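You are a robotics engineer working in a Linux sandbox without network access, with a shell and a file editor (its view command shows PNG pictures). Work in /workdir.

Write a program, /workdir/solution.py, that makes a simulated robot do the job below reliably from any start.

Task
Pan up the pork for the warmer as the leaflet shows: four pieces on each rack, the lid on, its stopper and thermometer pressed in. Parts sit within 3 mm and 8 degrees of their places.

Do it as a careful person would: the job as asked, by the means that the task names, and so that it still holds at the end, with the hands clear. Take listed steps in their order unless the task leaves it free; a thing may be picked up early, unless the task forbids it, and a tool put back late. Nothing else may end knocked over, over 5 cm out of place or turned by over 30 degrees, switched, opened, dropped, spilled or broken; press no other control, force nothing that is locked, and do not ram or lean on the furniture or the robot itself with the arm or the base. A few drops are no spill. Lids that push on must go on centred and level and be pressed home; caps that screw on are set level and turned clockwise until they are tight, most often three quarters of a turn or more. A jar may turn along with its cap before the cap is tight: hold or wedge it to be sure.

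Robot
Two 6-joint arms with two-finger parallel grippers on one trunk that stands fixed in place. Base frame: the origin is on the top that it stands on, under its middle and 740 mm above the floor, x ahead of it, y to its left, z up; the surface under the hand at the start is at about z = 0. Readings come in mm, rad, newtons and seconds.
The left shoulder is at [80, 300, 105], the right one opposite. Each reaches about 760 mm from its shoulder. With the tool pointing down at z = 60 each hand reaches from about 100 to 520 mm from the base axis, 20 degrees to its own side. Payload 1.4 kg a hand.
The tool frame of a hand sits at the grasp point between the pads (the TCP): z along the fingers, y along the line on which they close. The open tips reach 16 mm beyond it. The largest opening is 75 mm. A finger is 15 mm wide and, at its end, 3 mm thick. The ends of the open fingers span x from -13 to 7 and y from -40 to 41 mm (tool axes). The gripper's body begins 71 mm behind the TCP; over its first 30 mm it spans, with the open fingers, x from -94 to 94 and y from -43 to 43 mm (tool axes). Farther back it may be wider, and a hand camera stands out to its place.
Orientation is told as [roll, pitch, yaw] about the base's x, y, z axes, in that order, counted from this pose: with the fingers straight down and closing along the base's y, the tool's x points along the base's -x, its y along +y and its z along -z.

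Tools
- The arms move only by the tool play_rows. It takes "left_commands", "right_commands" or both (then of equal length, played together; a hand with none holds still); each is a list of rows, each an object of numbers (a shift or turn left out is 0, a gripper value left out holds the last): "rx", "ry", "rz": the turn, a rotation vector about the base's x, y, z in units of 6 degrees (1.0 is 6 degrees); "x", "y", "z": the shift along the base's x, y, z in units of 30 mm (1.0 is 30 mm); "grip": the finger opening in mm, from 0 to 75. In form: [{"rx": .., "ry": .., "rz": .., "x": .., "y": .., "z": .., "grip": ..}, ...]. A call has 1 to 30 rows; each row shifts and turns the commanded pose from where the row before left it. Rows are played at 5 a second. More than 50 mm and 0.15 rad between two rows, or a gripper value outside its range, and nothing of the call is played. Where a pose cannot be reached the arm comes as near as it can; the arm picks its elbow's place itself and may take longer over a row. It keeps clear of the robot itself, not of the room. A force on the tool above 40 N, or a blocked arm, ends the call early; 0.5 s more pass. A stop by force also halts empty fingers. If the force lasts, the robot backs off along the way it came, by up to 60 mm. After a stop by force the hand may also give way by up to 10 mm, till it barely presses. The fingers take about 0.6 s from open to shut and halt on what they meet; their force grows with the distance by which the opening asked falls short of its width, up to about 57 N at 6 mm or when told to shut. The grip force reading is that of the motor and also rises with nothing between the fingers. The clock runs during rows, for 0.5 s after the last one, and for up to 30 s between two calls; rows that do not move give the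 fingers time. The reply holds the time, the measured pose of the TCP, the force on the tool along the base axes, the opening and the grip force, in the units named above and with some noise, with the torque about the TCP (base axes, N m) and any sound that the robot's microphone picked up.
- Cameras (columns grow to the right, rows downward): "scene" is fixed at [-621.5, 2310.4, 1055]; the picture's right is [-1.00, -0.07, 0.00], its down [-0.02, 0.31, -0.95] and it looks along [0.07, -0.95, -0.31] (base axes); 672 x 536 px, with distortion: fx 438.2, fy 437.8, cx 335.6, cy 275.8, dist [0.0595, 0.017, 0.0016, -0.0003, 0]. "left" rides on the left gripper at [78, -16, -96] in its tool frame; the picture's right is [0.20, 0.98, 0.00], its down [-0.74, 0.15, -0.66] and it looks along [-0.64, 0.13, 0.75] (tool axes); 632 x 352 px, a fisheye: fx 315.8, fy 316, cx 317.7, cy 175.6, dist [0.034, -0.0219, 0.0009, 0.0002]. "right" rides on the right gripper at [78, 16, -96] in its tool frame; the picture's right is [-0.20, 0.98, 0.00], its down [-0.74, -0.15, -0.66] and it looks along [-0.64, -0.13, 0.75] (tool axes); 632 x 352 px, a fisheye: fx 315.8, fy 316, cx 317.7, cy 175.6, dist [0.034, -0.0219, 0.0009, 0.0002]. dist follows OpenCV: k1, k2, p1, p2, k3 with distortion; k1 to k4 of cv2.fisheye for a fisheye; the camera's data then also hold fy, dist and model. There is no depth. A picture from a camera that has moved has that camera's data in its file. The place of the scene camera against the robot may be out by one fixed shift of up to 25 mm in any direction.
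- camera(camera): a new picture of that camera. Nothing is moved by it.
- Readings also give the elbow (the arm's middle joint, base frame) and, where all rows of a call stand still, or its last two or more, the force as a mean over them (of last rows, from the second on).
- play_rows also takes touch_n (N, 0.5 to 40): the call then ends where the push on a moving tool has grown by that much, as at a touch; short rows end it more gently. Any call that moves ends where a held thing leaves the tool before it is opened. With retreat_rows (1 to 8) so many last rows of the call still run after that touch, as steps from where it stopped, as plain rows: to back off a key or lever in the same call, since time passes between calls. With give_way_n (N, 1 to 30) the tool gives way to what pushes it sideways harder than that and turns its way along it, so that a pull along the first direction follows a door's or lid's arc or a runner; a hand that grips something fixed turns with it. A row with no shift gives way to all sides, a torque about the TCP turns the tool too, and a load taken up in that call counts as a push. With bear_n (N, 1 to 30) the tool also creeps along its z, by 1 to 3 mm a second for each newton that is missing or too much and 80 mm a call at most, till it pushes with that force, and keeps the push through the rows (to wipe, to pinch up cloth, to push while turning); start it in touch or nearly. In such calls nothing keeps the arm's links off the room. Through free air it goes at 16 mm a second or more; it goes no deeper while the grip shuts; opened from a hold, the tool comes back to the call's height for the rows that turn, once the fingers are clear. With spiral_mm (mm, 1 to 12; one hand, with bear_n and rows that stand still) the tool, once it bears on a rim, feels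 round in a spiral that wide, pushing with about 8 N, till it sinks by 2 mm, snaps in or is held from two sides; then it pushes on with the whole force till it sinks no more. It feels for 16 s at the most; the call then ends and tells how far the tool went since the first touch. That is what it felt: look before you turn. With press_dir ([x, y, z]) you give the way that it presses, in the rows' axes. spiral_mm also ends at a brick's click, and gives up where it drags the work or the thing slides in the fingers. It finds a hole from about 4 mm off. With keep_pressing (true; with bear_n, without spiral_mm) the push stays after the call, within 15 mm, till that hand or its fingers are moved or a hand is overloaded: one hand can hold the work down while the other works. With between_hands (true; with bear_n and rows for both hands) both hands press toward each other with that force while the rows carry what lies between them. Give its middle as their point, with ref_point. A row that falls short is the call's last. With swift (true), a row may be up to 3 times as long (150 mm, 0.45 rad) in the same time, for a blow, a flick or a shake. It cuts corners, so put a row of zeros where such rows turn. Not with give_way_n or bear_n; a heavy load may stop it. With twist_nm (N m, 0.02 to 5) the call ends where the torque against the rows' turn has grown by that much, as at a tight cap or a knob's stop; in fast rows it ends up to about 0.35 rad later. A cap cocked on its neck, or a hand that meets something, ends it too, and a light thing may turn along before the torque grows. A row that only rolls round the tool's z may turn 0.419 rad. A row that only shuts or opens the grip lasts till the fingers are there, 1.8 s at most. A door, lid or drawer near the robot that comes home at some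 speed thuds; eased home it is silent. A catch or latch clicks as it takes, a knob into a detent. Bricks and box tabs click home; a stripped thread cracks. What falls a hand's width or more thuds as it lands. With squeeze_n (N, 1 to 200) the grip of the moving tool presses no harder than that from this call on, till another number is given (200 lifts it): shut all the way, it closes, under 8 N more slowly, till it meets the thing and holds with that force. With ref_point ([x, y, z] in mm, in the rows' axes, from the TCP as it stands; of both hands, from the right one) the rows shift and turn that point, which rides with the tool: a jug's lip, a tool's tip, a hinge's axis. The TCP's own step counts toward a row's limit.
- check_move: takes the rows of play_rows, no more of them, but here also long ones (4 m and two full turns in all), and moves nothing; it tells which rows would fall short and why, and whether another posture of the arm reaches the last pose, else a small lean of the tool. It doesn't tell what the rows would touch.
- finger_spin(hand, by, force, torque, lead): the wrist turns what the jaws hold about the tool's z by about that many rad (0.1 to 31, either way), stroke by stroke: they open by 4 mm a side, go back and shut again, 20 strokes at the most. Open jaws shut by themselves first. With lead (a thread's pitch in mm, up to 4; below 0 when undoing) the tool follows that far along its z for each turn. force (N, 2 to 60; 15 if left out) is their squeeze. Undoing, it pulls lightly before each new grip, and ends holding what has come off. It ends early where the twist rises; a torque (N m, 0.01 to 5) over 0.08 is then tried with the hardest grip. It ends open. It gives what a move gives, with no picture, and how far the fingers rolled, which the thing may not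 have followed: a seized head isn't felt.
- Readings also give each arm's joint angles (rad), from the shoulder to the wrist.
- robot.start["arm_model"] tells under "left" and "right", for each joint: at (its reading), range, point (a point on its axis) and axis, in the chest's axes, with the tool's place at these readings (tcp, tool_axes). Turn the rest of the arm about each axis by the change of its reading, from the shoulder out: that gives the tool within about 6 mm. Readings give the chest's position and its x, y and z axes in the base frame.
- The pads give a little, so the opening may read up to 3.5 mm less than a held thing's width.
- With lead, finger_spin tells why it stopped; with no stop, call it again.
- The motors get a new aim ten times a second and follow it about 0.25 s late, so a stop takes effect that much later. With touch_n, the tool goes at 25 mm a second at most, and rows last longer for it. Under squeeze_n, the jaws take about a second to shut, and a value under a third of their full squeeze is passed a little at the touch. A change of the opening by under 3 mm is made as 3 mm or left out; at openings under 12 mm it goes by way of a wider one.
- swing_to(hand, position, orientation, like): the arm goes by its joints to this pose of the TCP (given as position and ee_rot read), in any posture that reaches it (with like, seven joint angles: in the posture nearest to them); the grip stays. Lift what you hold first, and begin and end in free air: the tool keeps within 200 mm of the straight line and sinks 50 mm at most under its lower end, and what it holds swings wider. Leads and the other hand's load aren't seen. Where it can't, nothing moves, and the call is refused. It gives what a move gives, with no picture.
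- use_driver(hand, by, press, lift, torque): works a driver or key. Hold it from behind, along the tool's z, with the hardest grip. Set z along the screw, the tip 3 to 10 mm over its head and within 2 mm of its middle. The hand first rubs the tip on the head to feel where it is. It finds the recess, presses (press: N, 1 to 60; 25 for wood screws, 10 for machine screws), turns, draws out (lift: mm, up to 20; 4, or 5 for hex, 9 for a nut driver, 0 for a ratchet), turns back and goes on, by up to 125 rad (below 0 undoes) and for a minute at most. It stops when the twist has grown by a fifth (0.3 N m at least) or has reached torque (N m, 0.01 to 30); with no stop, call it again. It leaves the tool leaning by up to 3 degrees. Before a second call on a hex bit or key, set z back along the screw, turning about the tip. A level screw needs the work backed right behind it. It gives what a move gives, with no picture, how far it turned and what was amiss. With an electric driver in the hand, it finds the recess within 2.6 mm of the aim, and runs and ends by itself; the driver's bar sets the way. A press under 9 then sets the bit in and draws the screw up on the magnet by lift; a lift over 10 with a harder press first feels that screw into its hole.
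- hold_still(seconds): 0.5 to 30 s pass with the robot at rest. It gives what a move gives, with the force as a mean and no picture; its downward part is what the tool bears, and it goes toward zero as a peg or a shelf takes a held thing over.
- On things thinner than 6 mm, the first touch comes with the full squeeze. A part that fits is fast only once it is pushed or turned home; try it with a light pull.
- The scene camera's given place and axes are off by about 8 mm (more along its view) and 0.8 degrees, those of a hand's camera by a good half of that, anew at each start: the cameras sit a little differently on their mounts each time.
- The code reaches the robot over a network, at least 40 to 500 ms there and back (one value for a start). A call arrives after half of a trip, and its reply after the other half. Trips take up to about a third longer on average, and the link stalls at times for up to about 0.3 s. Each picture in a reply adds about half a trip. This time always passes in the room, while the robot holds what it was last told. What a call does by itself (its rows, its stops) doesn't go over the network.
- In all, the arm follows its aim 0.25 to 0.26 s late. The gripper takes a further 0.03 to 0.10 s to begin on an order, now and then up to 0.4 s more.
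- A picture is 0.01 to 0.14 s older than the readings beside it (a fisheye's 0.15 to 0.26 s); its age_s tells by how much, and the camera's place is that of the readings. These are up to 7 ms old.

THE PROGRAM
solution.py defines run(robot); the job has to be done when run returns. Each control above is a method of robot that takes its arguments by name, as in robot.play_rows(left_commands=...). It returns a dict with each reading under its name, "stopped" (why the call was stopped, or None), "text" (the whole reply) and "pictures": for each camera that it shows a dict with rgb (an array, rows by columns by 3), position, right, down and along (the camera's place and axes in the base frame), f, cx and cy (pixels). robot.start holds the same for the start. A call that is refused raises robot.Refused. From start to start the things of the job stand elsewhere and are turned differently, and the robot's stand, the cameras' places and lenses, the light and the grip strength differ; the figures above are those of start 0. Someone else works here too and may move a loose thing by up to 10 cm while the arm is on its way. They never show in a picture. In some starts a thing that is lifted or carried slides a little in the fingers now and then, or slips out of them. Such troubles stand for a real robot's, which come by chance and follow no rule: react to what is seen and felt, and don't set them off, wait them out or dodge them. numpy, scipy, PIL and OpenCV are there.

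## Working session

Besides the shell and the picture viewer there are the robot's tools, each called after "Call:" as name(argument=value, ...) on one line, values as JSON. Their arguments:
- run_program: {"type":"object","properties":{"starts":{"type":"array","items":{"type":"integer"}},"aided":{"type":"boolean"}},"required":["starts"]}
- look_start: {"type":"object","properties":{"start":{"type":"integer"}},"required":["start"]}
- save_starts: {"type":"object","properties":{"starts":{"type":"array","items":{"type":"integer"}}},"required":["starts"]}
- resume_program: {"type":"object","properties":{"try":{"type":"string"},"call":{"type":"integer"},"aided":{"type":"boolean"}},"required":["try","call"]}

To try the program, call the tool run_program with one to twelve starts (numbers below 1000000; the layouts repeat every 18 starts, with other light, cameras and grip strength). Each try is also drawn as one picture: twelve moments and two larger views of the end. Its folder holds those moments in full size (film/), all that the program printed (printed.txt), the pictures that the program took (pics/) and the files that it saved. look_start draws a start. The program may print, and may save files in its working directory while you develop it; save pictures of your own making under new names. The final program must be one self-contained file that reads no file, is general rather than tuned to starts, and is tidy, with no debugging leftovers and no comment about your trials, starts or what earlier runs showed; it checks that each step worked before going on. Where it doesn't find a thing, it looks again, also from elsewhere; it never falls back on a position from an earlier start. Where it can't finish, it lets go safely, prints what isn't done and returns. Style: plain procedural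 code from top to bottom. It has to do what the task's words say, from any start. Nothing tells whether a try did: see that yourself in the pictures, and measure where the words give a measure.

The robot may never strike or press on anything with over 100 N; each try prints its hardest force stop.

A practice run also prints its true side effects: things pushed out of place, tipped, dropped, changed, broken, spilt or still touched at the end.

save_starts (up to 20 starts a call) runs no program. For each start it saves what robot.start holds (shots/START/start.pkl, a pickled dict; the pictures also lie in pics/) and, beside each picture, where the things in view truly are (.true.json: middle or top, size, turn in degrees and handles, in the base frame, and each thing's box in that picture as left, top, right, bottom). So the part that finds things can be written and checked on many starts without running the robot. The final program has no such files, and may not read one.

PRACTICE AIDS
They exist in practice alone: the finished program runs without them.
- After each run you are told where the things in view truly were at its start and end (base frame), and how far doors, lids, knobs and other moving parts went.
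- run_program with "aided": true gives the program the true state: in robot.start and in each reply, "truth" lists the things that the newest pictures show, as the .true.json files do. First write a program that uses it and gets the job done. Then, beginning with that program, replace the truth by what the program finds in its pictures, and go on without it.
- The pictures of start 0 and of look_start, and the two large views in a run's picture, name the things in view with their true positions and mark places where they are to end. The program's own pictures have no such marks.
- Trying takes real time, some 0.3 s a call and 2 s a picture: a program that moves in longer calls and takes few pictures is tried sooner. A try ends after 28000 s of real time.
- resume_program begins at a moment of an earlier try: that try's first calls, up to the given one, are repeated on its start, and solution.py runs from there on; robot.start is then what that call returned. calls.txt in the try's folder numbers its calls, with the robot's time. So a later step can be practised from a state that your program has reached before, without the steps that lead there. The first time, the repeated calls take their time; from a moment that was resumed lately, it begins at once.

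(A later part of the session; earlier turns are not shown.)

```bash
cd /workdir; cat src/e_filter.py src/c_fit.py
```

```text
# ------------------------------------------------------------------ the estimate of arms and things

# An arm's errors: joint offsets, joint give per N m, a drift that fades with posture, and its mount.
OFFSETS, GIVE, DRIFT, BASE = slice(0, 6), slice(6, 12), slice(12, 18), slice(18, 24)
USUAL_ERRORS = np.r_[np.r_[np.zeros(6), 0, 0.06, 0, 0.15, 0.75, 0, np.zeros(6)] * DEG, 2.8, 0, -1, 0, -0.87 * DEG, 0]
ERROR_SIZES = np.r_[np.r_[0.6, 0.6, 0.7, 2.7, 1.8, 2.7, 0.001, 0.03, 0.03, 0.2, 0.25, 0.3,
                          0.1, 0.08, 0.1, 0.15, 0.15, 0.15] * DEG, 11, 4, 4, np.array([0.3, 0.55, 0.1]) * DEG]
BACKLASH = np.array([0.14, 0, 0, 0, 0.04, 0.04]) * DEG
MOUNT_SIZES = np.array([6, 5, 6, 0.5 * DEG, 0.5 * DEG, 0.5 * DEG])


def new_world(robot):
    arms = {hand: Record(hand=hand, errors=USUAL_ERRORS.copy(), slot=slice(24 * index, 24 * index + 24),
                         camera=camera_mount(hand), mount_spread=np.diag(MOUNT_SIZES ** 2), mounted=False, held=None,
                         joints=np.zeros(6), last_look=np.zeros(6), slack=np.zeros(6), failures=[])
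            for index, hand in enumerate(SIDE)}
    world = Record(robot=robot, arms=arms, things=[], spread=np.diag(np.tile(ERROR_SIZES, 2) ** 2),
                   unexplored=[], random=np.random.default_rng(0))
    note(world, robot.start)
    return world


def note(world, reply):
    """Take in the readings of a reply."""
    world.clock = reply["clock"]
    for hand, arm in world.arms.items():
        joints = np.delete(reply[hand + "_joint angles"], 2)
        arm.slack = np.clip(arm.slack - (joints - arm.joints), -BACKLASH, BACKLASH)
        arm.joints, arm.opening = joints, reply[hand + "_grip_width"]
        if arm.held:
            move(world, arm.held, tool_pose(arm) @ arm.held.grip)
    return reply


def riders(world, thing):
    """The things that have been put on or into this one."""
    direct = [other for other in world.things if other.place and other.place.parent is thing]
    return direct + [rider for other in direct for rider in riders(world, other)]


def move(world, thing, pose):
    """Give a thing a new pose; what it carries goes along."""
    change = pose @ inverse(thing.pose)
    for moved in [thing, *riders(world, thing)]:
        moved.pose = change @ moved.pose


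def joint_errors(arm, joints, load=None):
    load = (arm.held.kind.mass if arm.held else 0.0) if load is None else load
    return arm.errors[OFFSETS] + arm.errors[DRIFT] + arm.errors[GIVE] * weight_torques(arm.hand, links(arm.hand, joints), load)


def mount_error(arm):
    return nudge(mount(arm.hand), arm.errors[BASE]) @ inverse(mount(arm.hand))


def true_links(arm, joints):
    """Where the links truly are at these joint readings."""
    return mount_error(arm) @ links(arm.hand, joints + joint_errors(arm, joints))


def tool_pose(arm):
    return true_links(arm, arm.joints + arm.slack)[6]


def joints_for(arm, tool):
    """The joint readings at which the tool truly has this pose."""
    joints = solve_joints(arm.hand, inverse(mount_error(arm)) @ tool)
    return joints - joint_errors(arm, joints)


def turned_spread(pose, sizes):
    """The spread in table axes of errors whose sizes are given along the pose's heading."""
    axes = np.kron(np.eye(2), turn(2, heading(pose))[:3, :3])
    return axes @ np.diag(np.square(sizes)) @ axes.T


def add_thing(world, kind):
    count = len(world.spread)
    world.spread = np.pad(world.spread, (0, 6))
    world.things.append(Record(kind=kind, slot=slice(count, count + 6), pose=None, place=None, seen=False, checked=False,
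                               handled=False, covered=False, snapped=False, corrections=0,
                               odds=np.float64(ROLLS == 0), outline_odds=1.0, lay=np.full(3, np.inf)))
    return world.things[-1]


def forget(world, thing, pose, sizes):
    """Start a thing's estimate anew at this pose."""
    thing.pose, thing.checked = pose, False
    world.spread[thing.slot] = world.spread[:, thing.slot] = 0
    world.spread[thing.slot, thing.slot] = turned_spread(pose, sizes)


def loosen(world, thing, sizes):
    world.spread[thing.slot, thing.slot] += turned_spread(thing.pose, sizes)


def solids(things):
    return [(thing.pose, thing.kind.slabs) for thing in things if thing.pose is not None]


def blinds(world, thing):
    """The solids that may hide a thing, and those against which its outline would not show."""
    others = [other for other in world.things if other is not thing]
    return (solids(other for other in others if other.kind.opaque),
            solids(other for other in others if other.kind.channel == thing.kind.channel != GREY))


def aim(world, view):
    """Bring a view's camera pose up to date; the drift of other postures is forgotten on the way."""
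    arm = view.arm
    kept = np.exp(-length(view.joints - arm.last_look) / 1.2)
    arm.last_look = view.joints
    arm.errors[DRIFT] *= kept
    index = np.arange(arm.slot.start, arm.slot.stop)[DRIFT]
    world.spread[index] *= kept
    world.spread[:, index] *= kept
    world.spread[index, index] += (1 - kept ** 2) * ERROR_SIZES[DRIFT] ** 2
    view.camera = true_links(arm, view.joints)[6] @ arm.camera


def arm_effect(world, arm, joints, point):
    """How the errors of the estimate shift and turn a point that rides with the hand."""
    frames = true_links(arm, joints)
    axes = joint_axes(arm.hand, frames)
    by_joint = np.hstack([np.cross(axes, point - frames[:6, :3, 3]), axes]).T
    by_mount = np.eye(6)
    by_mount[:3, 3:] = np.cross(np.eye(3), point - mount(arm.hand)[:3, 3]).T
    effect = np.zeros((6, len(world.spread)))
    effect[:, arm.slot] = np.hstack([by_joint, by_joint * weight_torques(arm.hand, frames), by_joint, by_mount])
    return effect


def is_exact(kind):
    """Whether a model is so true to its thing that any view of it tells where it is."""
    return kind.roughness < 1


def fit_noise(kind, ray):
    """What a fit to one picture may be off by, for the model is not exact; most of it along the ray."""
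    span = length(kind.slabs[:, 3:5] + kind.slabs[:, 6:7]).max()
    error = kind.roughness / 1.5 + length(ray) / 1500
    noise = np.diag(np.square([error] * 3 + [2 * error / span] * 2 + [error / span]))
    noise[:3, :3] += np.outer(ray, ray) * (error / span) ** 2
    return noise


def absorb(world, effect, spread, step, new_spread):
    """Kalman update: a quantity that was expected with this spread has moved by step and has new_spread."""
    gain = np.linalg.solve(spread, effect @ world.spread).T
    change = gain @ step
    world.spread -= gain @ (spread - new_spread) @ gain.T
    world.spread = (world.spread + world.spread.T) / 2
    for arm in world.arms.values():
        arm.errors = arm.errors + change[arm.slot]
    for thing in world.things:
        if thing.pose is not None:
            thing.pose = nudge(thing.pose, change[thing.slot])


def examine(world, view, thing, start=None):
    """Fit a thing where it is expected."""
    aim(world, view)
    centre = thing.pose[:3, 3]
    effect = -arm_effect(world, view.arm, view.joints, centre)
    effect[:, thing.slot] = np.eye(6)
    spread = effect @ world.spread @ effect.T + fit_noise(thing.kind, centre - view.camera[:3, 3])
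    found = fit(view, thing.kind, thing.pose, spread, blinds(world, thing), start)
    found.good = found.score > thing.kind.needed and found.share > 0.15 and found.surprise < 28
    found.effect, found.prior = effect, spread
    return found


def observe(world, view, thing, start=None):
    """Fit a thing where it is expected and, if it is there, learn from the fit."""
    found = examine(world, view, thing, start)
    if found.good:
        absorb(world, found.effect, found.prior, found.step, found.spread)
    return found


def measure_pork(world, view, thing):
    """Fit the box that all pieces fill, whatever their shape, to the sides of one and to its end under the camera."""
    aim(world, view)
    grid = ground((0, 0), 64, 18, 0.5)[:, 68:-68]
    meat = sample(view.images[MEAT], project(carry(inverse(view.camera) @ thing.pose, grid))) > 0.5
    labels = cv2.connectedComponents(cv2.morphologyEx(np.uint8(meat), cv2.MORPH_OPEN, np.ones((5, 5))))[1]
    spots = grid[labels == np.bincount(labels[labels > 0], minlength=2).argmax()][:, :2]
    if len(spots) < 100:
        return
    note_outline(thing, spots)
    eye = (inverse(thing.pose) @ view.camera)[:3, 3]
    end = np.array([np.sign(eye[0]), 0])
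    centre = (spots.min(0) + spots.max(0)) / 2 + end * (np.ptp(spots, axis=0) - PORK_BOX) / 2
    parallax = 6 * (eye[:2] - end * PORK_BOX / 2) / eye[2]
    excess = np.maximum(np.abs(np.ptp(spots, axis=0) - PORK_BOX) - (3, 1), 0)
    effect = -arm_effect(world, view.arm, view.joints, thing.pose[:3, 3])
    effect[:, thing.slot] = np.eye(6)
    effect = thing.pose[:3, :2].T @ effect[:3]
    spread = effect @ world.spread @ effect.T + np.diag(0.8 ** 2 + parallax ** 2 + (excess / 2) ** 2 + (excess / 3) ** 4)
    absorb(world, effect, spread, centre, np.zeros((2, 2)))


def remember(world):
    return world.spread.copy(), [(item, vars(item).copy()) for item in [*world.arms.values(), *world.things]]


def recall(world, memory):
    world.spread = memory[0].copy()
    for item, fields in memory[1]:
        vars(item).update(fields)


# ------------------------------------------------------------------ pictures

FINGER = np.array([(6.7, 0, 16), (6.7, 2.6, 16), (-5.5, 0, 16), (-5.5, 2.6, 16),
                   (6.7, 0, -10.4), (6.7, 7.5, -10.4), (-27, 0, -10.4), (-27, 7.5, -10.4),
                   (6.7, 2, -53.3), (6.7, 25.5, -53.3), (-64, 2, -53.3), (-64, 25.5, -53.3),
                   (6.7, 2, -72), (6.7, 25.5, -72), (-64, 2, -72), (-64, 25.5, -72)])


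def free_pixels(arm):
    """The part of the picture that the gripper does not cover."""
    free = np.ones((HEIGHT, WIDTH), np.uint8)
    parts = [FINGER[rows] * [1, side, 1] + [0, side * arm.opening / 2, 0]
             for side in (1, -1) for rows in (slice(0, 8), slice(4, 16))]
    shares = np.linspace(0, 1, 5)[:, None, None, None]
    for corners in parts + [loop(45, 48, 0, -60, -38)[::7], loop(45, 48, 0, -75, -38)[::7]]:
        dense = (shares * corners + (1 - shares) * corners[:, None]).reshape(-1, 3)
        cv2.fillConvexPoly(free, cv2.convexHull(project(carry(inverse(arm.camera), dense)).astype(np.int32)), 0)
    return cv2.erode(free, np.ones((9, 9)), borderValue=0) > 0


def blur(image, sigma):
    return cv2.GaussianBlur(np.float32(image), (0, 0), sigma)


def spread_out(image, size):
    return cv2.dilate(image, np.ones((size, size)))


def channels(rgb):
    """Local contrast, three cuts of a redness that is blind to grey, brass and colour cast, and a mottle without glints."""
    grey, smooth = blur(rgb.mean(2), 0.5) + 12, blur(rgb, 0.7)
    redness = np.log(smooth + 12) @ np.float32([1, -1.6, 0.6])
    cast = np.median(redness[np.abs(redness - np.percentile(redness[::5], 30)) < 0.1])
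    redness -= cast
    meat = blur(cv2.medianBlur(4 * np.clip(redness, 0.08, 0.24), 5), 0.7)
    red = np.maximum(smooth @ np.float32([np.exp(-cast), -1.6, 0.6]), 0)
    red *= spread_out(np.clip(4 * redness - 1.4, 0, 1), 9) / np.maximum(blur(spread_out(red, 15), 5), 15)
    mottle = np.log(np.maximum(rgb @ np.array([1, 0, -0.7]), 0) + 15)
    return [grey / blur(grey, 12), meat, red, np.clip(-3 * redness, 0.1, 0.7), blur(mottle, 1.5) - blur(mottle, 10)]


def take_view(world, arm):
    rgb = world.robot.camera(camera=arm.hand)["pictures"][arm.hand]["rgb"]
    view = Record(arm=arm, joints=arm.joints + arm.slack, free=free_pixels(arm), images=channels(rgb))
    aim(world, view)
    return view


def find_camera_mount(arm, view):
    """Correct the camera's place on the hand from the edges of the open fingers."""
    edges = []
    for side in (1, -1):
        corners = FINGER * [1, side, 1] + [0, side * arm.opening / 2, 0]
        far_edge = [(-5.6, side * arm.opening / 2, 15.3), (-48, side * (arm.opening / 2 + 2.2), -34.6)]
        edges += [strip(corners[[0, 1, 5, 9]], 2, bright=-side, up=(1, 0, 0)), strip(far_edge, 3, bright=side, up=(1, 0, 0))]
    on_hand = Record(camera=arm.camera, images=view.images, free=np.indices((HEIGHT, WIDTH))[0] < 295)
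    starts = [None] if arm.mounted else [shift(*arm.camera[:3, :3] @ step) for step in product((-6, 6), (-6, 6), (-20, -10, 0, 10, 20))]
    found = max((fit(on_hand, model("fingers", [], edges), np.eye(4), arm.mount_spread, start=start) for start in starts),
                key=lambda found: found.score)
    if found.score > 0.55 and found.surprise < 28:
        arm.camera, arm.mounted = inverse(found.pose) @ arm.camera, True
        arm.mount_spread = found.spread + np.diag((MOUNT_SIZES / 30) ** 2)


# ------------------------------------------------------------------ fitting a model to a picture

NEAR = np.array([5, 5, 7, 2 * DEG, 2 * DEG, 3 * DEG])


def carry_edges(pose, edges):
    directions = edges[:, 3:12].reshape(-1, 3, 3) @ pose[:3, :3].T
    return np.hstack([carry(pose, edges[:, :3]), directions.reshape(-1, 9), edges[:, 12:]])


def edges_of(kind, pose, camera):
    """The model's edges in the table frame, with the outline that its round bodies show to this camera."""
    return carry_edges(pose, np.vstack([kind.edges] + outline(kind, (inverse(pose) @ camera)[:3, 3])))


def outline(kind, eye):
    """Edge samples round the union of the model's convex bodies, as seen from eye."""
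    ahead = unit(-eye)
    across = unit(np.cross(ahead, np.eye(3)[np.argmin(np.abs(ahead))]))
    plane = np.stack([across, np.cross(ahead, across)], 1)
    rims = []
    for body in kind.bodies:
        depths = (body - eye) @ ahead / length(eye)
        flat = np.float32((body - eye) @ plane / depths[:, None])
        order = cv2.convexHull(flat, returnPoints=False)[:, 0]
        order = np.r_[order, order[0]]
        rims.append((flat[order], depths[order]))
    parts = []
    for flat, depths in rims:
        part = strip(flat @ plane.T, kind.spacing, bright=0 if kind.channel == GREY else -1, up=ahead, channel=kind.channel)
        ends = np.r_[0, np.cumsum(length(np.diff(flat, axis=0)))]
        depth = np.interp((np.arange(len(part)) + 0.5) * ends[-1] / len(part), ends, depths)
        clear = np.ones(len(part), bool)
        for other, _ in rims:
            if other is not flat:
                clear &= [cv2.pointPolygonTest(other, point, True) < -0.3 for point in (part[:, :3] @ plane).tolist()]
        part[:, :3] = eye + (part[:, :3] - eye) * depth[:, None]
        parts.append(part[clear])
    return parts


def sample(image, pixels):
    flat = np.float32(pixels).reshape(len(pixels), -1, 2)
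    return cv2.remap(image, flat, None, cv2.INTER_LINEAR, borderMode=cv2.BORDER_REPLICATE).reshape(pixels.shape[:-1])


def in_picture(view, points):
    """Which points lie in the part of the picture that the fingers leave free."""
    pixels = project(carry(inverse(view.camera), points))
    inside = np.all((pixels > 0) & (pixels < [WIDTH - 1, HEIGHT - 1]), -1)
    columns, rows = np.moveaxis(np.where(inside[..., None], pixels, 0).round().astype(int), -1, 0)
    return inside & view.free[rows, columns]


def facing(view, edges):
    back = unit(view.camera[:3, 3] - edges[:, :3])
    return (np.sum(back * edges[:, 9:12], 1) >= 0) & (length(np.cross(back, edges[:, 3:6])) > 0.2)


def in_sight(view, edges, screens=(), backdrops=()):
    """Which edge samples face the camera, lie in the picture, are behind no screen and before no backdrop."""
    back = view.camera[:3, 3] - edges[:, :3]
    seen = facing(view, edges) & in_picture(view, edges[:, :3]) & (length(back) > 45)
    for solids, steps in ((screens, np.r_[0, np.geomspace(4, 260, 24)]), (backdrops, -np.arange(5, 200, 12))):
        if len(solids) and seen.any():
            steps = np.minimum(steps, length(back[seen])[:, None] - 30)
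            rays = edges[seen, None, :3] + steps[..., None] * unit(back[seen])[:, None]
            seen[seen] = distance_to(solids, rays, 1).min(1) > 1
    return seen


def profiles(view, edges, centre, reach):
    """How strongly each edge shows at half-pixel steps across it, and how a change of pose moves it."""
    into_camera = inverse(view.camera)
    points = edges[:, :3]
    pixels = project(carry(into_camera, points))
    slopes = np.stack([project(carry(into_camera, points + step)) - pixels for step in np.eye(3)], 1)
    along = unit(np.einsum("ni,nij->nj", edges[:, 3:6], slopes))
    across = along[:, ::-1] * [1, -1]
    gradient = np.einsum("nij,nj->ni", slopes, across)
    offsets = np.arange(-reach, reach + 0.1, 0.5)
    is_bar = edges[:, 12] > 0
    half_width = np.where(is_bar, np.maximum(length(gradient) * edges[:, 12], 0.9), 0)
    sides = np.stack([-half_width + 0.8, -half_width - 0.8, half_width + 0.8, half_width - 0.8], 1)
    spots = (pixels[:, None, None, None] + (sides[:, :, None] + offsets)[..., None, None] * across[:, None, None, None]
             + np.array([-1.5, 0, 1.5])[:, None] * along[:, None, None, None])
    values = np.zeros(spots.shape[:3])
    for channel in np.unique(edges[:, 13]).astype(int):
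        chosen = edges[:, 13] == channel
        values[chosen] = sample(view.images[channel], spots[chosen]).mean(-1)
    rise, fall = values[:, 0] - values[:, 1], values[:, 3] - values[:, 2]
    sign = np.sign(np.sum(gradient * edges[:, 6:9], 1))[:, None]
    strength = np.where(is_bar[:, None], (rise + fall) / 2 - np.abs(rise - fall) / 4,
                        np.where(sign == 0, np.abs(rise), rise * sign))
    return strength, np.hstack([gradient, np.cross(points - centre, gradient)])


def peaks(strength):
    """Offsets in pixels and weights of the local maxima of each profile."""
    before, here, after = strength[:, :-2], strength[:, 1:-1], strength[:, 2:]
    is_peak = (here >= before) & (here > after) & (here > 0.025)
    offsets = (np.arange(here.shape[1]) - (here.shape[1] - 1) / 2) / 2
    offsets = offsets + 0.25 * (before - after) / np.minimum(before - 2 * here + after, -1e-6)
    return np.where(is_peak, offsets, 0), np.where(is_peak, np.tanh(here / 0.12), 0)


def best_guess(strength, jacobian, spread):
    """The change of pose, drawn from its spread, that puts the most samples on edges."""
    random = np.random.default_rng(0)
    root, rows = np.linalg.cholesky(spread), np.arange(len(strength))
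    response = np.float32(np.pad(np.tanh(np.maximum(strength, 0) / 0.15), ((0, 0), (1, 1))))
    middle = response.shape[1] // 2
    chosen = np.zeros((1, 6))
    for size, count in ((1.1, 1500), (0.45, 60), (0.2, 50), (0.08, 40)):
        smooth = cv2.GaussianBlur(response, (0, 1), max(size * middle / 16, 1), sigmaY=0.01)
        draws = np.vstack([chosen, (chosen + size * random.normal(size=(count, len(chosen), 6))).reshape(-1, 6)])
        columns = np.clip(np.rint(2 * draws @ (jacobian @ root).T).astype(int) + middle, 0, 2 * middle)
        scores = smooth[rows, columns].mean(1) - 0.002 * length(draws) ** 2
        chosen = draws[np.argsort(-scores)[:10]]
    return root @ chosen[0]


def fit(view, kind, expected, spread, hidden_by=(), start=None):
    """Fit a model near its expected pose, or near start; gives the pose, its spread and how well it matched.

    score is the part of the visible edges that was found beyond chance, share the part that was visible.
    """
    pose, firmness = expected if start is None else start, np.linalg.inv(spread)
    for stage, width in enumerate((0, 1.5, 1.0, 0.7)):
        edges = edges_of(kind, pose, view.camera)
        if stage < 2 or kind.bodies:
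            seen = in_sight(view, edges, *hidden_by)
        if seen.sum() < 12:
            return Record(pose=expected, score=0.0, share=0.0, surprise=0.0)
        share, edges = seen.sum() / max(facing(view, edges).sum(), seen.sum()), edges[seen]
        if stage == 0:
            jacobian = profiles(view, edges, pose[:3, 3], 0)[1]
            near = spread if start is None else np.linalg.inv(firmness + np.diag(NEAR ** -2.0))
            reach = np.ceil(min(3 * np.percentile(np.sqrt(np.sum(jacobian @ near * jacobian, 1)), 80), 30))
            if reach > 3:
                pose = nudge(pose, best_guess(*profiles(view, edges, pose[:3, 3], reach), near))
            continue
        slack = np.hypot(1, kind.roughness * FOCAL[0] / np.median(length(edges[:, :3] - view.camera[:3, 3])))
        width *= slack
        reach = np.ceil(5 * width)
        strength, jacobian = profiles(view, edges, pose[:3, 3], reach)
        offsets, weights = peaks(strength)
        so_far, step = difference(pose, expected), np.zeros(6)
        for _ in range(4):
            belief = weights * np.exp(-0.5 * ((offsets - (jacobian @ step)[:, None]) / width) ** 2)
            total = belief.sum(1)
            trust = total / (total + 0.15) / slack ** 2
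            target = np.sum(belief * offsets, 1) / (total + 1e-9)
            information = firmness + jacobian.T @ (jacobian * trust[:, None])
            step = np.linalg.solve(information, jacobian.T @ (trust * target) - firmness @ so_far)
        pose = nudge(pose, step)
    chance = min(weights.sum(1).mean() * 1.25 * width / (reach - 0.5), 0.8)
    step = difference(pose, expected)
    return Record(pose=pose, spread=np.linalg.inv(information), step=step, surprise=step @ firmness @ step,
                  score=(belief.max(1).mean() - chance) / (1 - chance), share=share, edges=edges, found=belief.max(1))


def best_twin(view, kind, pose, hidden_by):
    """Of a pose and those in which the thing looks much the same, the move to the one that matches best, and its fit."""
    moves = [np.eye(4), *kind.twins]
    fits = [fit(view, kind, pose @ move, np.diag(NEAR / 5) ** 2, hidden_by) for move in moves]
    return max(zip(moves, fits), key=lambda pair: pair[1].score * pair[1].share ** 0.1)
```

```bash
cd /workdir; cat src/d_search.py src/f_find.py src/f_roll.py
```

```text
# ------------------------------------------------------------------ searching a picture

CELL, MARGIN = 6.0, 40
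DIRECTIONS = np.arange(12) * np.pi / 12


def ground(centre, radius, z, cell):
    """A level square grid of points, indexed by x and then by y."""
    steps = np.arange(-radius, radius, cell) + cell / 2
    x, y = np.meshgrid(centre[0] + steps, centre[1] + steps, indexing="ij")
    return np.stack([x, y, np.full_like(x, z)], -1)


def edge_maps(view, channel, centre, radius, z):
    """Per direction and per cell of a level plane: how clearly a step up, a step down, a bar or any step shows."""
    points = ground(centre, radius, z, CELL / 2)
    seen = in_picture(view, points) & (length(points - view.camera[:3, 3]) < 750)
    flat = sample(view.images[channel], project(carry(inverse(view.camera), points)))
    dx, dy, dxx, dyy, dxy = (cv2.Sobel(flat, -1, in_y, in_x, scale=0.25)
                             for in_x, in_y in ((1, 0), (0, 1), (2, 0), (0, 2), (1, 1)))
    slope, twist = np.hypot(dx, dy) + 1e-6, np.hypot(dxx - dyy, 2 * dxy) + 1e-6
    step_size = np.tanh(slope / 0.15) * seen
    bar_size = np.tanh(np.maximum(twist - dxx - dyy, 0) / 0.4) * seen
    maps = []
    for angle in np.float32(DIRECTIONS):
        cosine = (dx * np.cos(angle) + dy * np.sin(angle)) / slope
        double = ((dyy - dxx) * np.cos(2 * angle) - 2 * dxy * np.sin(2 * angle)) / twist
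        layers = [size * np.maximum(1 - (1 - agreement) / fade, 0) for size, agreement, fade in
                  ((step_size, cosine, 0.1), (step_size, -cosine, 0.1), (bar_size, double, 0.4))]
        maps.append([cv2.dilate(layer, np.ones((4, 4)))[1::2, 1::2] for layer in layers])
    maps = np.array(maps)
    maps = np.concatenate([maps, maps[:, :2].max(1, keepdims=True)], 1)
    return np.int8(100 * (maps - 0.6 * maps.mean(0)))


def template(kind, rest):
    """About a hundred edge samples that show from anywhere above a thing."""
    if kind.sketch:
        return carry_edges(rest, np.vstack(kind.sketch))
    edges = edges_of(kind, rest, shift(z=2000))
    if kind.bodies:
        edges[len(kind.edges):, 2] = edges[len(kind.edges):, 2].mean()
    edges = edges[edges[:, 11] >= 0]
    return edges[::max(len(edges) // 110, 1)]


def search(view, kind, rest, centre, radius, count, cache):
    """The turns and level shifts of the pose rest, within radius of centre, that best explain a picture."""
    size = 2 * round(radius / CELL)
    edges = template(kind, rest)
    levels = [(kind.channel, z) for z in np.round(edges[:, 2] / 16 + 0.01) * 16]
    for channel, z in set(levels) - set(cache):
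        cache[channel, z] = edge_maps(view, channel, centre, (size / 2 + MARGIN) * CELL, z)
    normals = np.cross(edges[:, 3:6], UP)
    polarity = np.sign(np.sum(normals * edges[:, 6:9], 1))
    yaws = np.arange(0, kind.period + 0.01, 4 * DEG) if rest[2, 2] > 0.99 else np.arange(0, 360, 12) * DEG
    scores = np.zeros((len(yaws), size, size), np.int16)
    for score, yaw in zip(scores, yaws):
        cells = np.rint(carry(turn(2, yaw), edges[:, :3])[:, :2] / CELL).astype(int) + MARGIN
        facing = np.rint((np.arctan2(normals[:, 1], normals[:, 0]) + yaw + np.pi * (polarity < 0)) * 12 / np.pi) % 24
        layers = np.where(edges[:, 12] > 0, 2, np.where(polarity == 0, 3, facing // 12))
        for (i, j), level, direction, layer in zip(cells.tolist(), levels, (facing % 12).astype(int), layers.astype(int)):
            score += cache[level][direction, layer, i:i + size, j:j + size]
    best, best_yaw, poses = scores.max(0), yaws[scores.argmax(0)], []
    while len(poses) < count and best.max() > 15 * len(edges):
        i, j = np.unravel_index(best.argmax(), best.shape)
        x, y = centre[:2] + (np.array([i, j]) - size / 2 + 0.5) * CELL
        poses.append(shift(x, y) @ turn(2, best_yaw[i, j]) @ rest)
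        best[max(i - 4, 0):i + 5, max(j - 4, 0):j + 5] = 0
    return poses


# ------------------------------------------------------------------ finding things

WANTED = [PAN, GRATE, LOW_RACK, TALL_RACK, LID, HOLDER, LEAFLET] + [PORK] * 8 + [STOPPER, THERMOMETER]
SMALL = ("pork", "stopper", "thermometer")
ON_TABLE = np.array([60, 60, 0.3, 0.1 * DEG, 0.1 * DEG, 0.5])
ASLANT = np.array([60, 60, 8, 4 * DEG, 4 * DEG, 0.5])
BELLY = np.array(list(product(np.linspace(-44, 44, 23), (-12, 0, 12), [0])))
SLOPES = (turn(1, np.arange(-26, 27, 2)[:, None] * DEG) @ turn(0, np.arange(-12, 13, 4) * DEG)).reshape(-1, 4, 4)


def supports(world, thing):
    skipped = [thing] + [arm.held for arm in world.arms.values()]
    return solids(other for other in world.things if other not in skipped and other.kind in (GRATE, PAN, LID, LOW_RACK, TALL_RACK))


def doubt(world, thing, pose):
    """The sizes of the errors of a pose that a search has given; pork may lie aslant on an edge."""
    kind = thing.kind
    if kind is PORK:
        ends = carry(pose, np.array([(x, 0, 0) for x in np.linspace(-52, 52, 9)]))
        gaps = distance_to(supports(world, thing), ends, 5)
        level = gaps.max() < 3 or (gaps.min() > 5 and abs(pose[2, 3]) < 3)
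        return np.array([12, 12, 2, 1 * DEG, 1 * DEG, 12 * DEG] if level else [12, 12, 4, 3 * DEG, 6 * DEG, 12 * DEG])
    if kind.name in SMALL:
        return np.array([12, 12, 5, 2 * DEG, 2 * DEG, 0.01] if pose[2, 2] > 0.99 else [12, 12, 5, 4 * DEG, 4 * DEG, 15 * DEG])
    return ASLANT if thing.handled else ON_TABLE


def middle(kind, pose):
    return carry(pose, UP[None] * (kind.slabs[:, 2] + kind.slabs[:, 5]).max() / 2)[0]


def foot(kind, pose):
    """The point under a thing's origin that is level with its lowest part."""
    return np.r_[pose[:2, 3], carry(pose, np.vstack(kind.bodies))[:, 2].min() if len(kind.rests) > 1 else pose[2, 3]]


def onto_support(world, thing, pose, eye):
    """Slide a small thing along the line of sight until it stands on something."""
    if thing.kind.name not in SMALL:
        return pose
    ray, point = middle(thing.kind, pose) - eye, foot(thing.kind, pose)
    steps = (np.arange(150, -1, -3.0) - point[2])[:, None] / ray[2] * ray
    stands = np.r_[distance_to(supports(world, thing), point + steps[:-1], 1) < 1, True]
    return shift(*steps[stands.argmax()]) @ pose


def lying_like(rest, pose):
    """The pose at the spot and with the heading of pose that has the height and the tilt of rest."""
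    return shift(*pose[:2, 3], rest[2, 3]) @ turn(2, heading(pose) - heading(rest)) @ shift(*-rest[:3, 3]) @ rest


def at_rest(world, thing, pose):
    """Let a piece of pork tilt and sink until it lies as low as what is under it allows."""
    if thing.kind is not PORK:
        return pose
    flat, levels = lying_like(shift(), pose), np.arange(0, pose[2, 3] + 22, 1.0)
    gaps = distance_to(supports(world, thing), carry(flat, BELLY * [1, 1, 0])[:, None] + np.outer(levels, UP), 1)
    lifts = (np.where(gaps < 0.5, levels - gaps, 0).max(1) - carry(SLOPES, BELLY)[..., 2]).max(1)
    lowest = np.argmin(lifts + 5 * SLOPES[:, 2, 2])
    return shift(z=lifts[lowest]) @ flat @ SLOPES[lowest]


def sightings(world, view, things, centre, radius, floor=0.0):
    """Search one picture for things of these kinds; gives the fits that are worth a closer look."""
    aim(world, view)
    cache, results = {}, []
    for thing, rest in [(thing, rest) for thing in things for rest in thing.kind.rests]:
        kind, upright = thing.kind, rest is thing.kind.rests[0]
        for pose in search(view, kind, shift(z=floor) @ rest, centre, radius, 9 if kind is PORK else 3, cache):
            pose = at_rest(world, thing, onto_support(world, thing, pose, view.camera[:3, 3]))
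            effect = arm_effect(world, view.arm, view.joints, pose[:3, 3])
            spread = (effect @ world.spread @ effect.T + turned_spread(pose, doubt(world, thing, pose))
                      + fit_noise(kind, pose[:3, 3] - view.camera[:3, 3]))
            found = fit(view, kind, pose, spread, blinds(world, thing)[:1], pose if upright else None)
            if found.score < 0.6 * kind.needed or found.surprise > 20:
                continue
            if kind.twins:
                found = best_twin(view, kind, found.pose, blinds(world, thing)[:1])[1]
            score = found.score * (1 if upright else 0.85)
            if score > kind.needed and found.share > 0.35:
                results.append(Record(kind=kind, view=view, rest=pose, seen=inverse(view.camera) @ found.pose,
                                      quality=score * np.sqrt(found.share)))
    return sorted(results, key=lambda sighting: -sighting.quality)


def headed_like(pose, like):
    return pose @ turn(2, np.pi) if pose[:3, 0] @ like[:3, 0] < 0 else pose


def seen_pose(world, sighting):
    """Where a sighting puts its thing now."""
    aim(world, sighting.view)
    return sighting.view.camera @ sighting.seen


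def adopt(world, thing, sighting):
    """Start a thing's estimate from a sighting, unless another thing is there."""
    pose = seen_pose(world, sighting)
    others = solids(other for other in world.things if other is not thing and other.kind is not HOLDER)
    if distance_to(others, middle(thing.kind, pose)[None], 0)[0] < 0:
        return False
    rest = at_rest(world, thing, lying_like(sighting.rest, pose))
    forget(world, thing, rest, doubt(world, thing, rest))
    return observe(world, sighting.view, thing, pose).good


def agreement(world, views, thing):
    """Fit a thing in all views, nearest first; how much more speaks for its being there than against it."""
    ordered = sorted(views, key=lambda view: length(view.camera[:3, 3] - thing.pose[:3, 3]))
    fits = [observe(world, view, thing) for view in ordered if length(view.camera[:3, 3] - thing.pose[:3, 3]) < 680]
    return sum(found.share * (1 if found.good else -1) for found in fits)


def sight_table(world, views, things):
    """Search what each view shows of the table."""
    kinds = list({thing.kind.name: thing for thing in things}.values())
    results = []
    for view in views:
        ahead = view.camera[:3, 2] - 0.15 * view.camera[:3, 1]
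        centre = view.camera[:3, 3] + ahead * min(view.camera[2, 3] / max(-ahead[2], 0.1), 500)
        results += sightings(world, view, kinds, centre, 390)
    return sorted(results, key=lambda sighting: -sighting.quality)


def calibrate(world, landmarks, candidates):
    """Learn the arms' errors from sightings of the parts that can be told from a single picture."""
    left = candidates
    for _ in range(2):
        waiting, left = left, []
        for sighting in waiting:
            thing, memory = next(thing for thing in landmarks if thing.kind is sighting.kind), remember(world)
            if not (adopt(world, thing, sighting) if thing.pose is None
                    else observe(world, sighting.view, thing, headed_like(seen_pose(world, sighting), thing.pose)).good):
                recall(world, memory)
                left.append(sighting)
    for thing in landmarks:
        thing.pose = None
    world.spread *= 4


def identify(world, views, things, candidates):
    """Give each thing the best of the sightings that the other views bear out."""
    for thing in things:
        for sighting in [sighting for sighting in candidates if sighting.kind is thing.kind]:
            candidates.remove(sighting)
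            memory = remember(world)
            if adopt(world, thing, sighting) and agreement(world, views, thing) > 0.5:
                break
            recall(world, memory)


def choose_rest(world, views, thing):
    """A small part may have fallen over: of the ways in which it may lie, take the one that matches the views best."""
    kind, memory, outcomes = thing.kind, remember(world), []
    centre, eye = middle(kind, thing.pose), views[0].camera[:3, 3]
    for rest in [None, shift()] + [turn(2, yaw) @ rest for rest in kind.rests[1:] for yaw in np.arange(0, 360, 20) * DEG]:
        if rest is not None:
            pose = onto_support(world, thing, shift(*centre - middle(kind, rest)) @ rest, eye)
            forget(world, thing, pose, doubt(world, thing, pose) * [0.6, 0.6, 0.5, 1, 1, 1])
        for view in views:
            observe(world, view, thing)
        outcomes.append((sum(examine(world, view, thing).score for view in views) + 0.1 * (rest is None), remember(world)))
        recall(world, memory)
    recall(world, max(outcomes, key=lambda outcome: outcome[0])[1])


# ------------------------------------------------------------------ how a piece of pork is rolled

# A piece looks much the same in all of its rests, so each piece has odds for its roll about its length.
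ROLLS = np.array([0, 41, -41, 88, -88, 124, -124, 180]) * DEG
STEADINESS = np.array([8, 0.3, 0.3, 1, 1, 1, 1, 1])
AFTER_A_TUMBLE = np.array([0, 0.08, 0.08, 0.16, 0.16, 0.23, 0.23, 0.06])
WORTH_A_TEST = np.array([np.inf, 0.3, 0.3, 0.15, 0.15, 0.02, 0.02, 0.04])
WIDTH_BY_ROLL = np.array([0, 10, 20, 27, 48, 56, 68, 76]) * DEG, (41.0, 42.3, 43.7, 44.0, 43.0, 41.4, 40.4, 38.1)


def rolled(angle):
    return shift(z=PORK_AXIS) @ turn(0, angle) @ shift(z=-PORK_AXIS)


def likelihood(miss, sigma):
    return np.exp(-0.5 * (miss / sigma) ** 2)


def roll_odds(thing):
    odds = thing.odds * thing.outline_odds
    return odds / odds.sum()


def suspected_roll(thing):
    """The way, 1 or -1, in which a piece may well lie rolled; 0 if it is taken to be upright."""
    doubts = roll_odds(thing) / WORTH_A_TEST
    return np.sign(ROLLS[doubts.argmax()]) if doubts.max() > 1 else 0


def tumble(thing, chance):
    thing.odds = (1 - chance) * thing.odds / thing.odds.sum() + chance * AFTER_A_TUMBLE


def note_rest(world, thing):
    """A piece that is found at a new spot may have tumbled, above all if it has come off the grate."""
    if length(thing.pose[:3, 3] - thing.lay) > 20:
        grate = solids(other for other in world.things if other.kind is GRATE)
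        tumble(thing, 0.25 if distance_to(grate, thing.pose[None, :3, 3], 25)[0] > 25 else 0.02)
    thing.lay = thing.pose[:3, 3]


def note_outline(thing, spots):
    """Seen from above, the ends of a rolled piece bend toward its flat side."""
    x, y = (spots - spots.mean(0)).T
    bend = (y - x * (x @ y) / (x @ x)) @ x ** 2 / (x @ x)
    thing.outline_odds = likelihood(bend - 0.95 * np.sin(ROLLS), 0.6) + 0.01


def note_pinch(arm, thing):
    """A piece is a little wider or narrower between the fingers as it is rolled against them."""
    _, y, z = (inverse(thing.pose) @ tool_pose(arm))[:3, 1]
    widths = np.interp(np.arcsin(np.abs(np.sin(ROLLS - np.arctan2(z, y)))), *WIDTH_BY_ROLL)
    thing.odds = thing.odds * (likelihood(arm.opening - widths, 0.7) + 0.004)


def odds_after_tipping(odds, angle):
    """A piece that is let go rolls into a rest close by, a steady one above all."""
    chances = STEADINESS * likelihood((ROLLS[:, None] - angle - ROLLS + np.pi) % (2 * np.pi) - np.pi, 25 * DEG)
    return odds @ (chances / chances.sum(1, keepdims=True))
```

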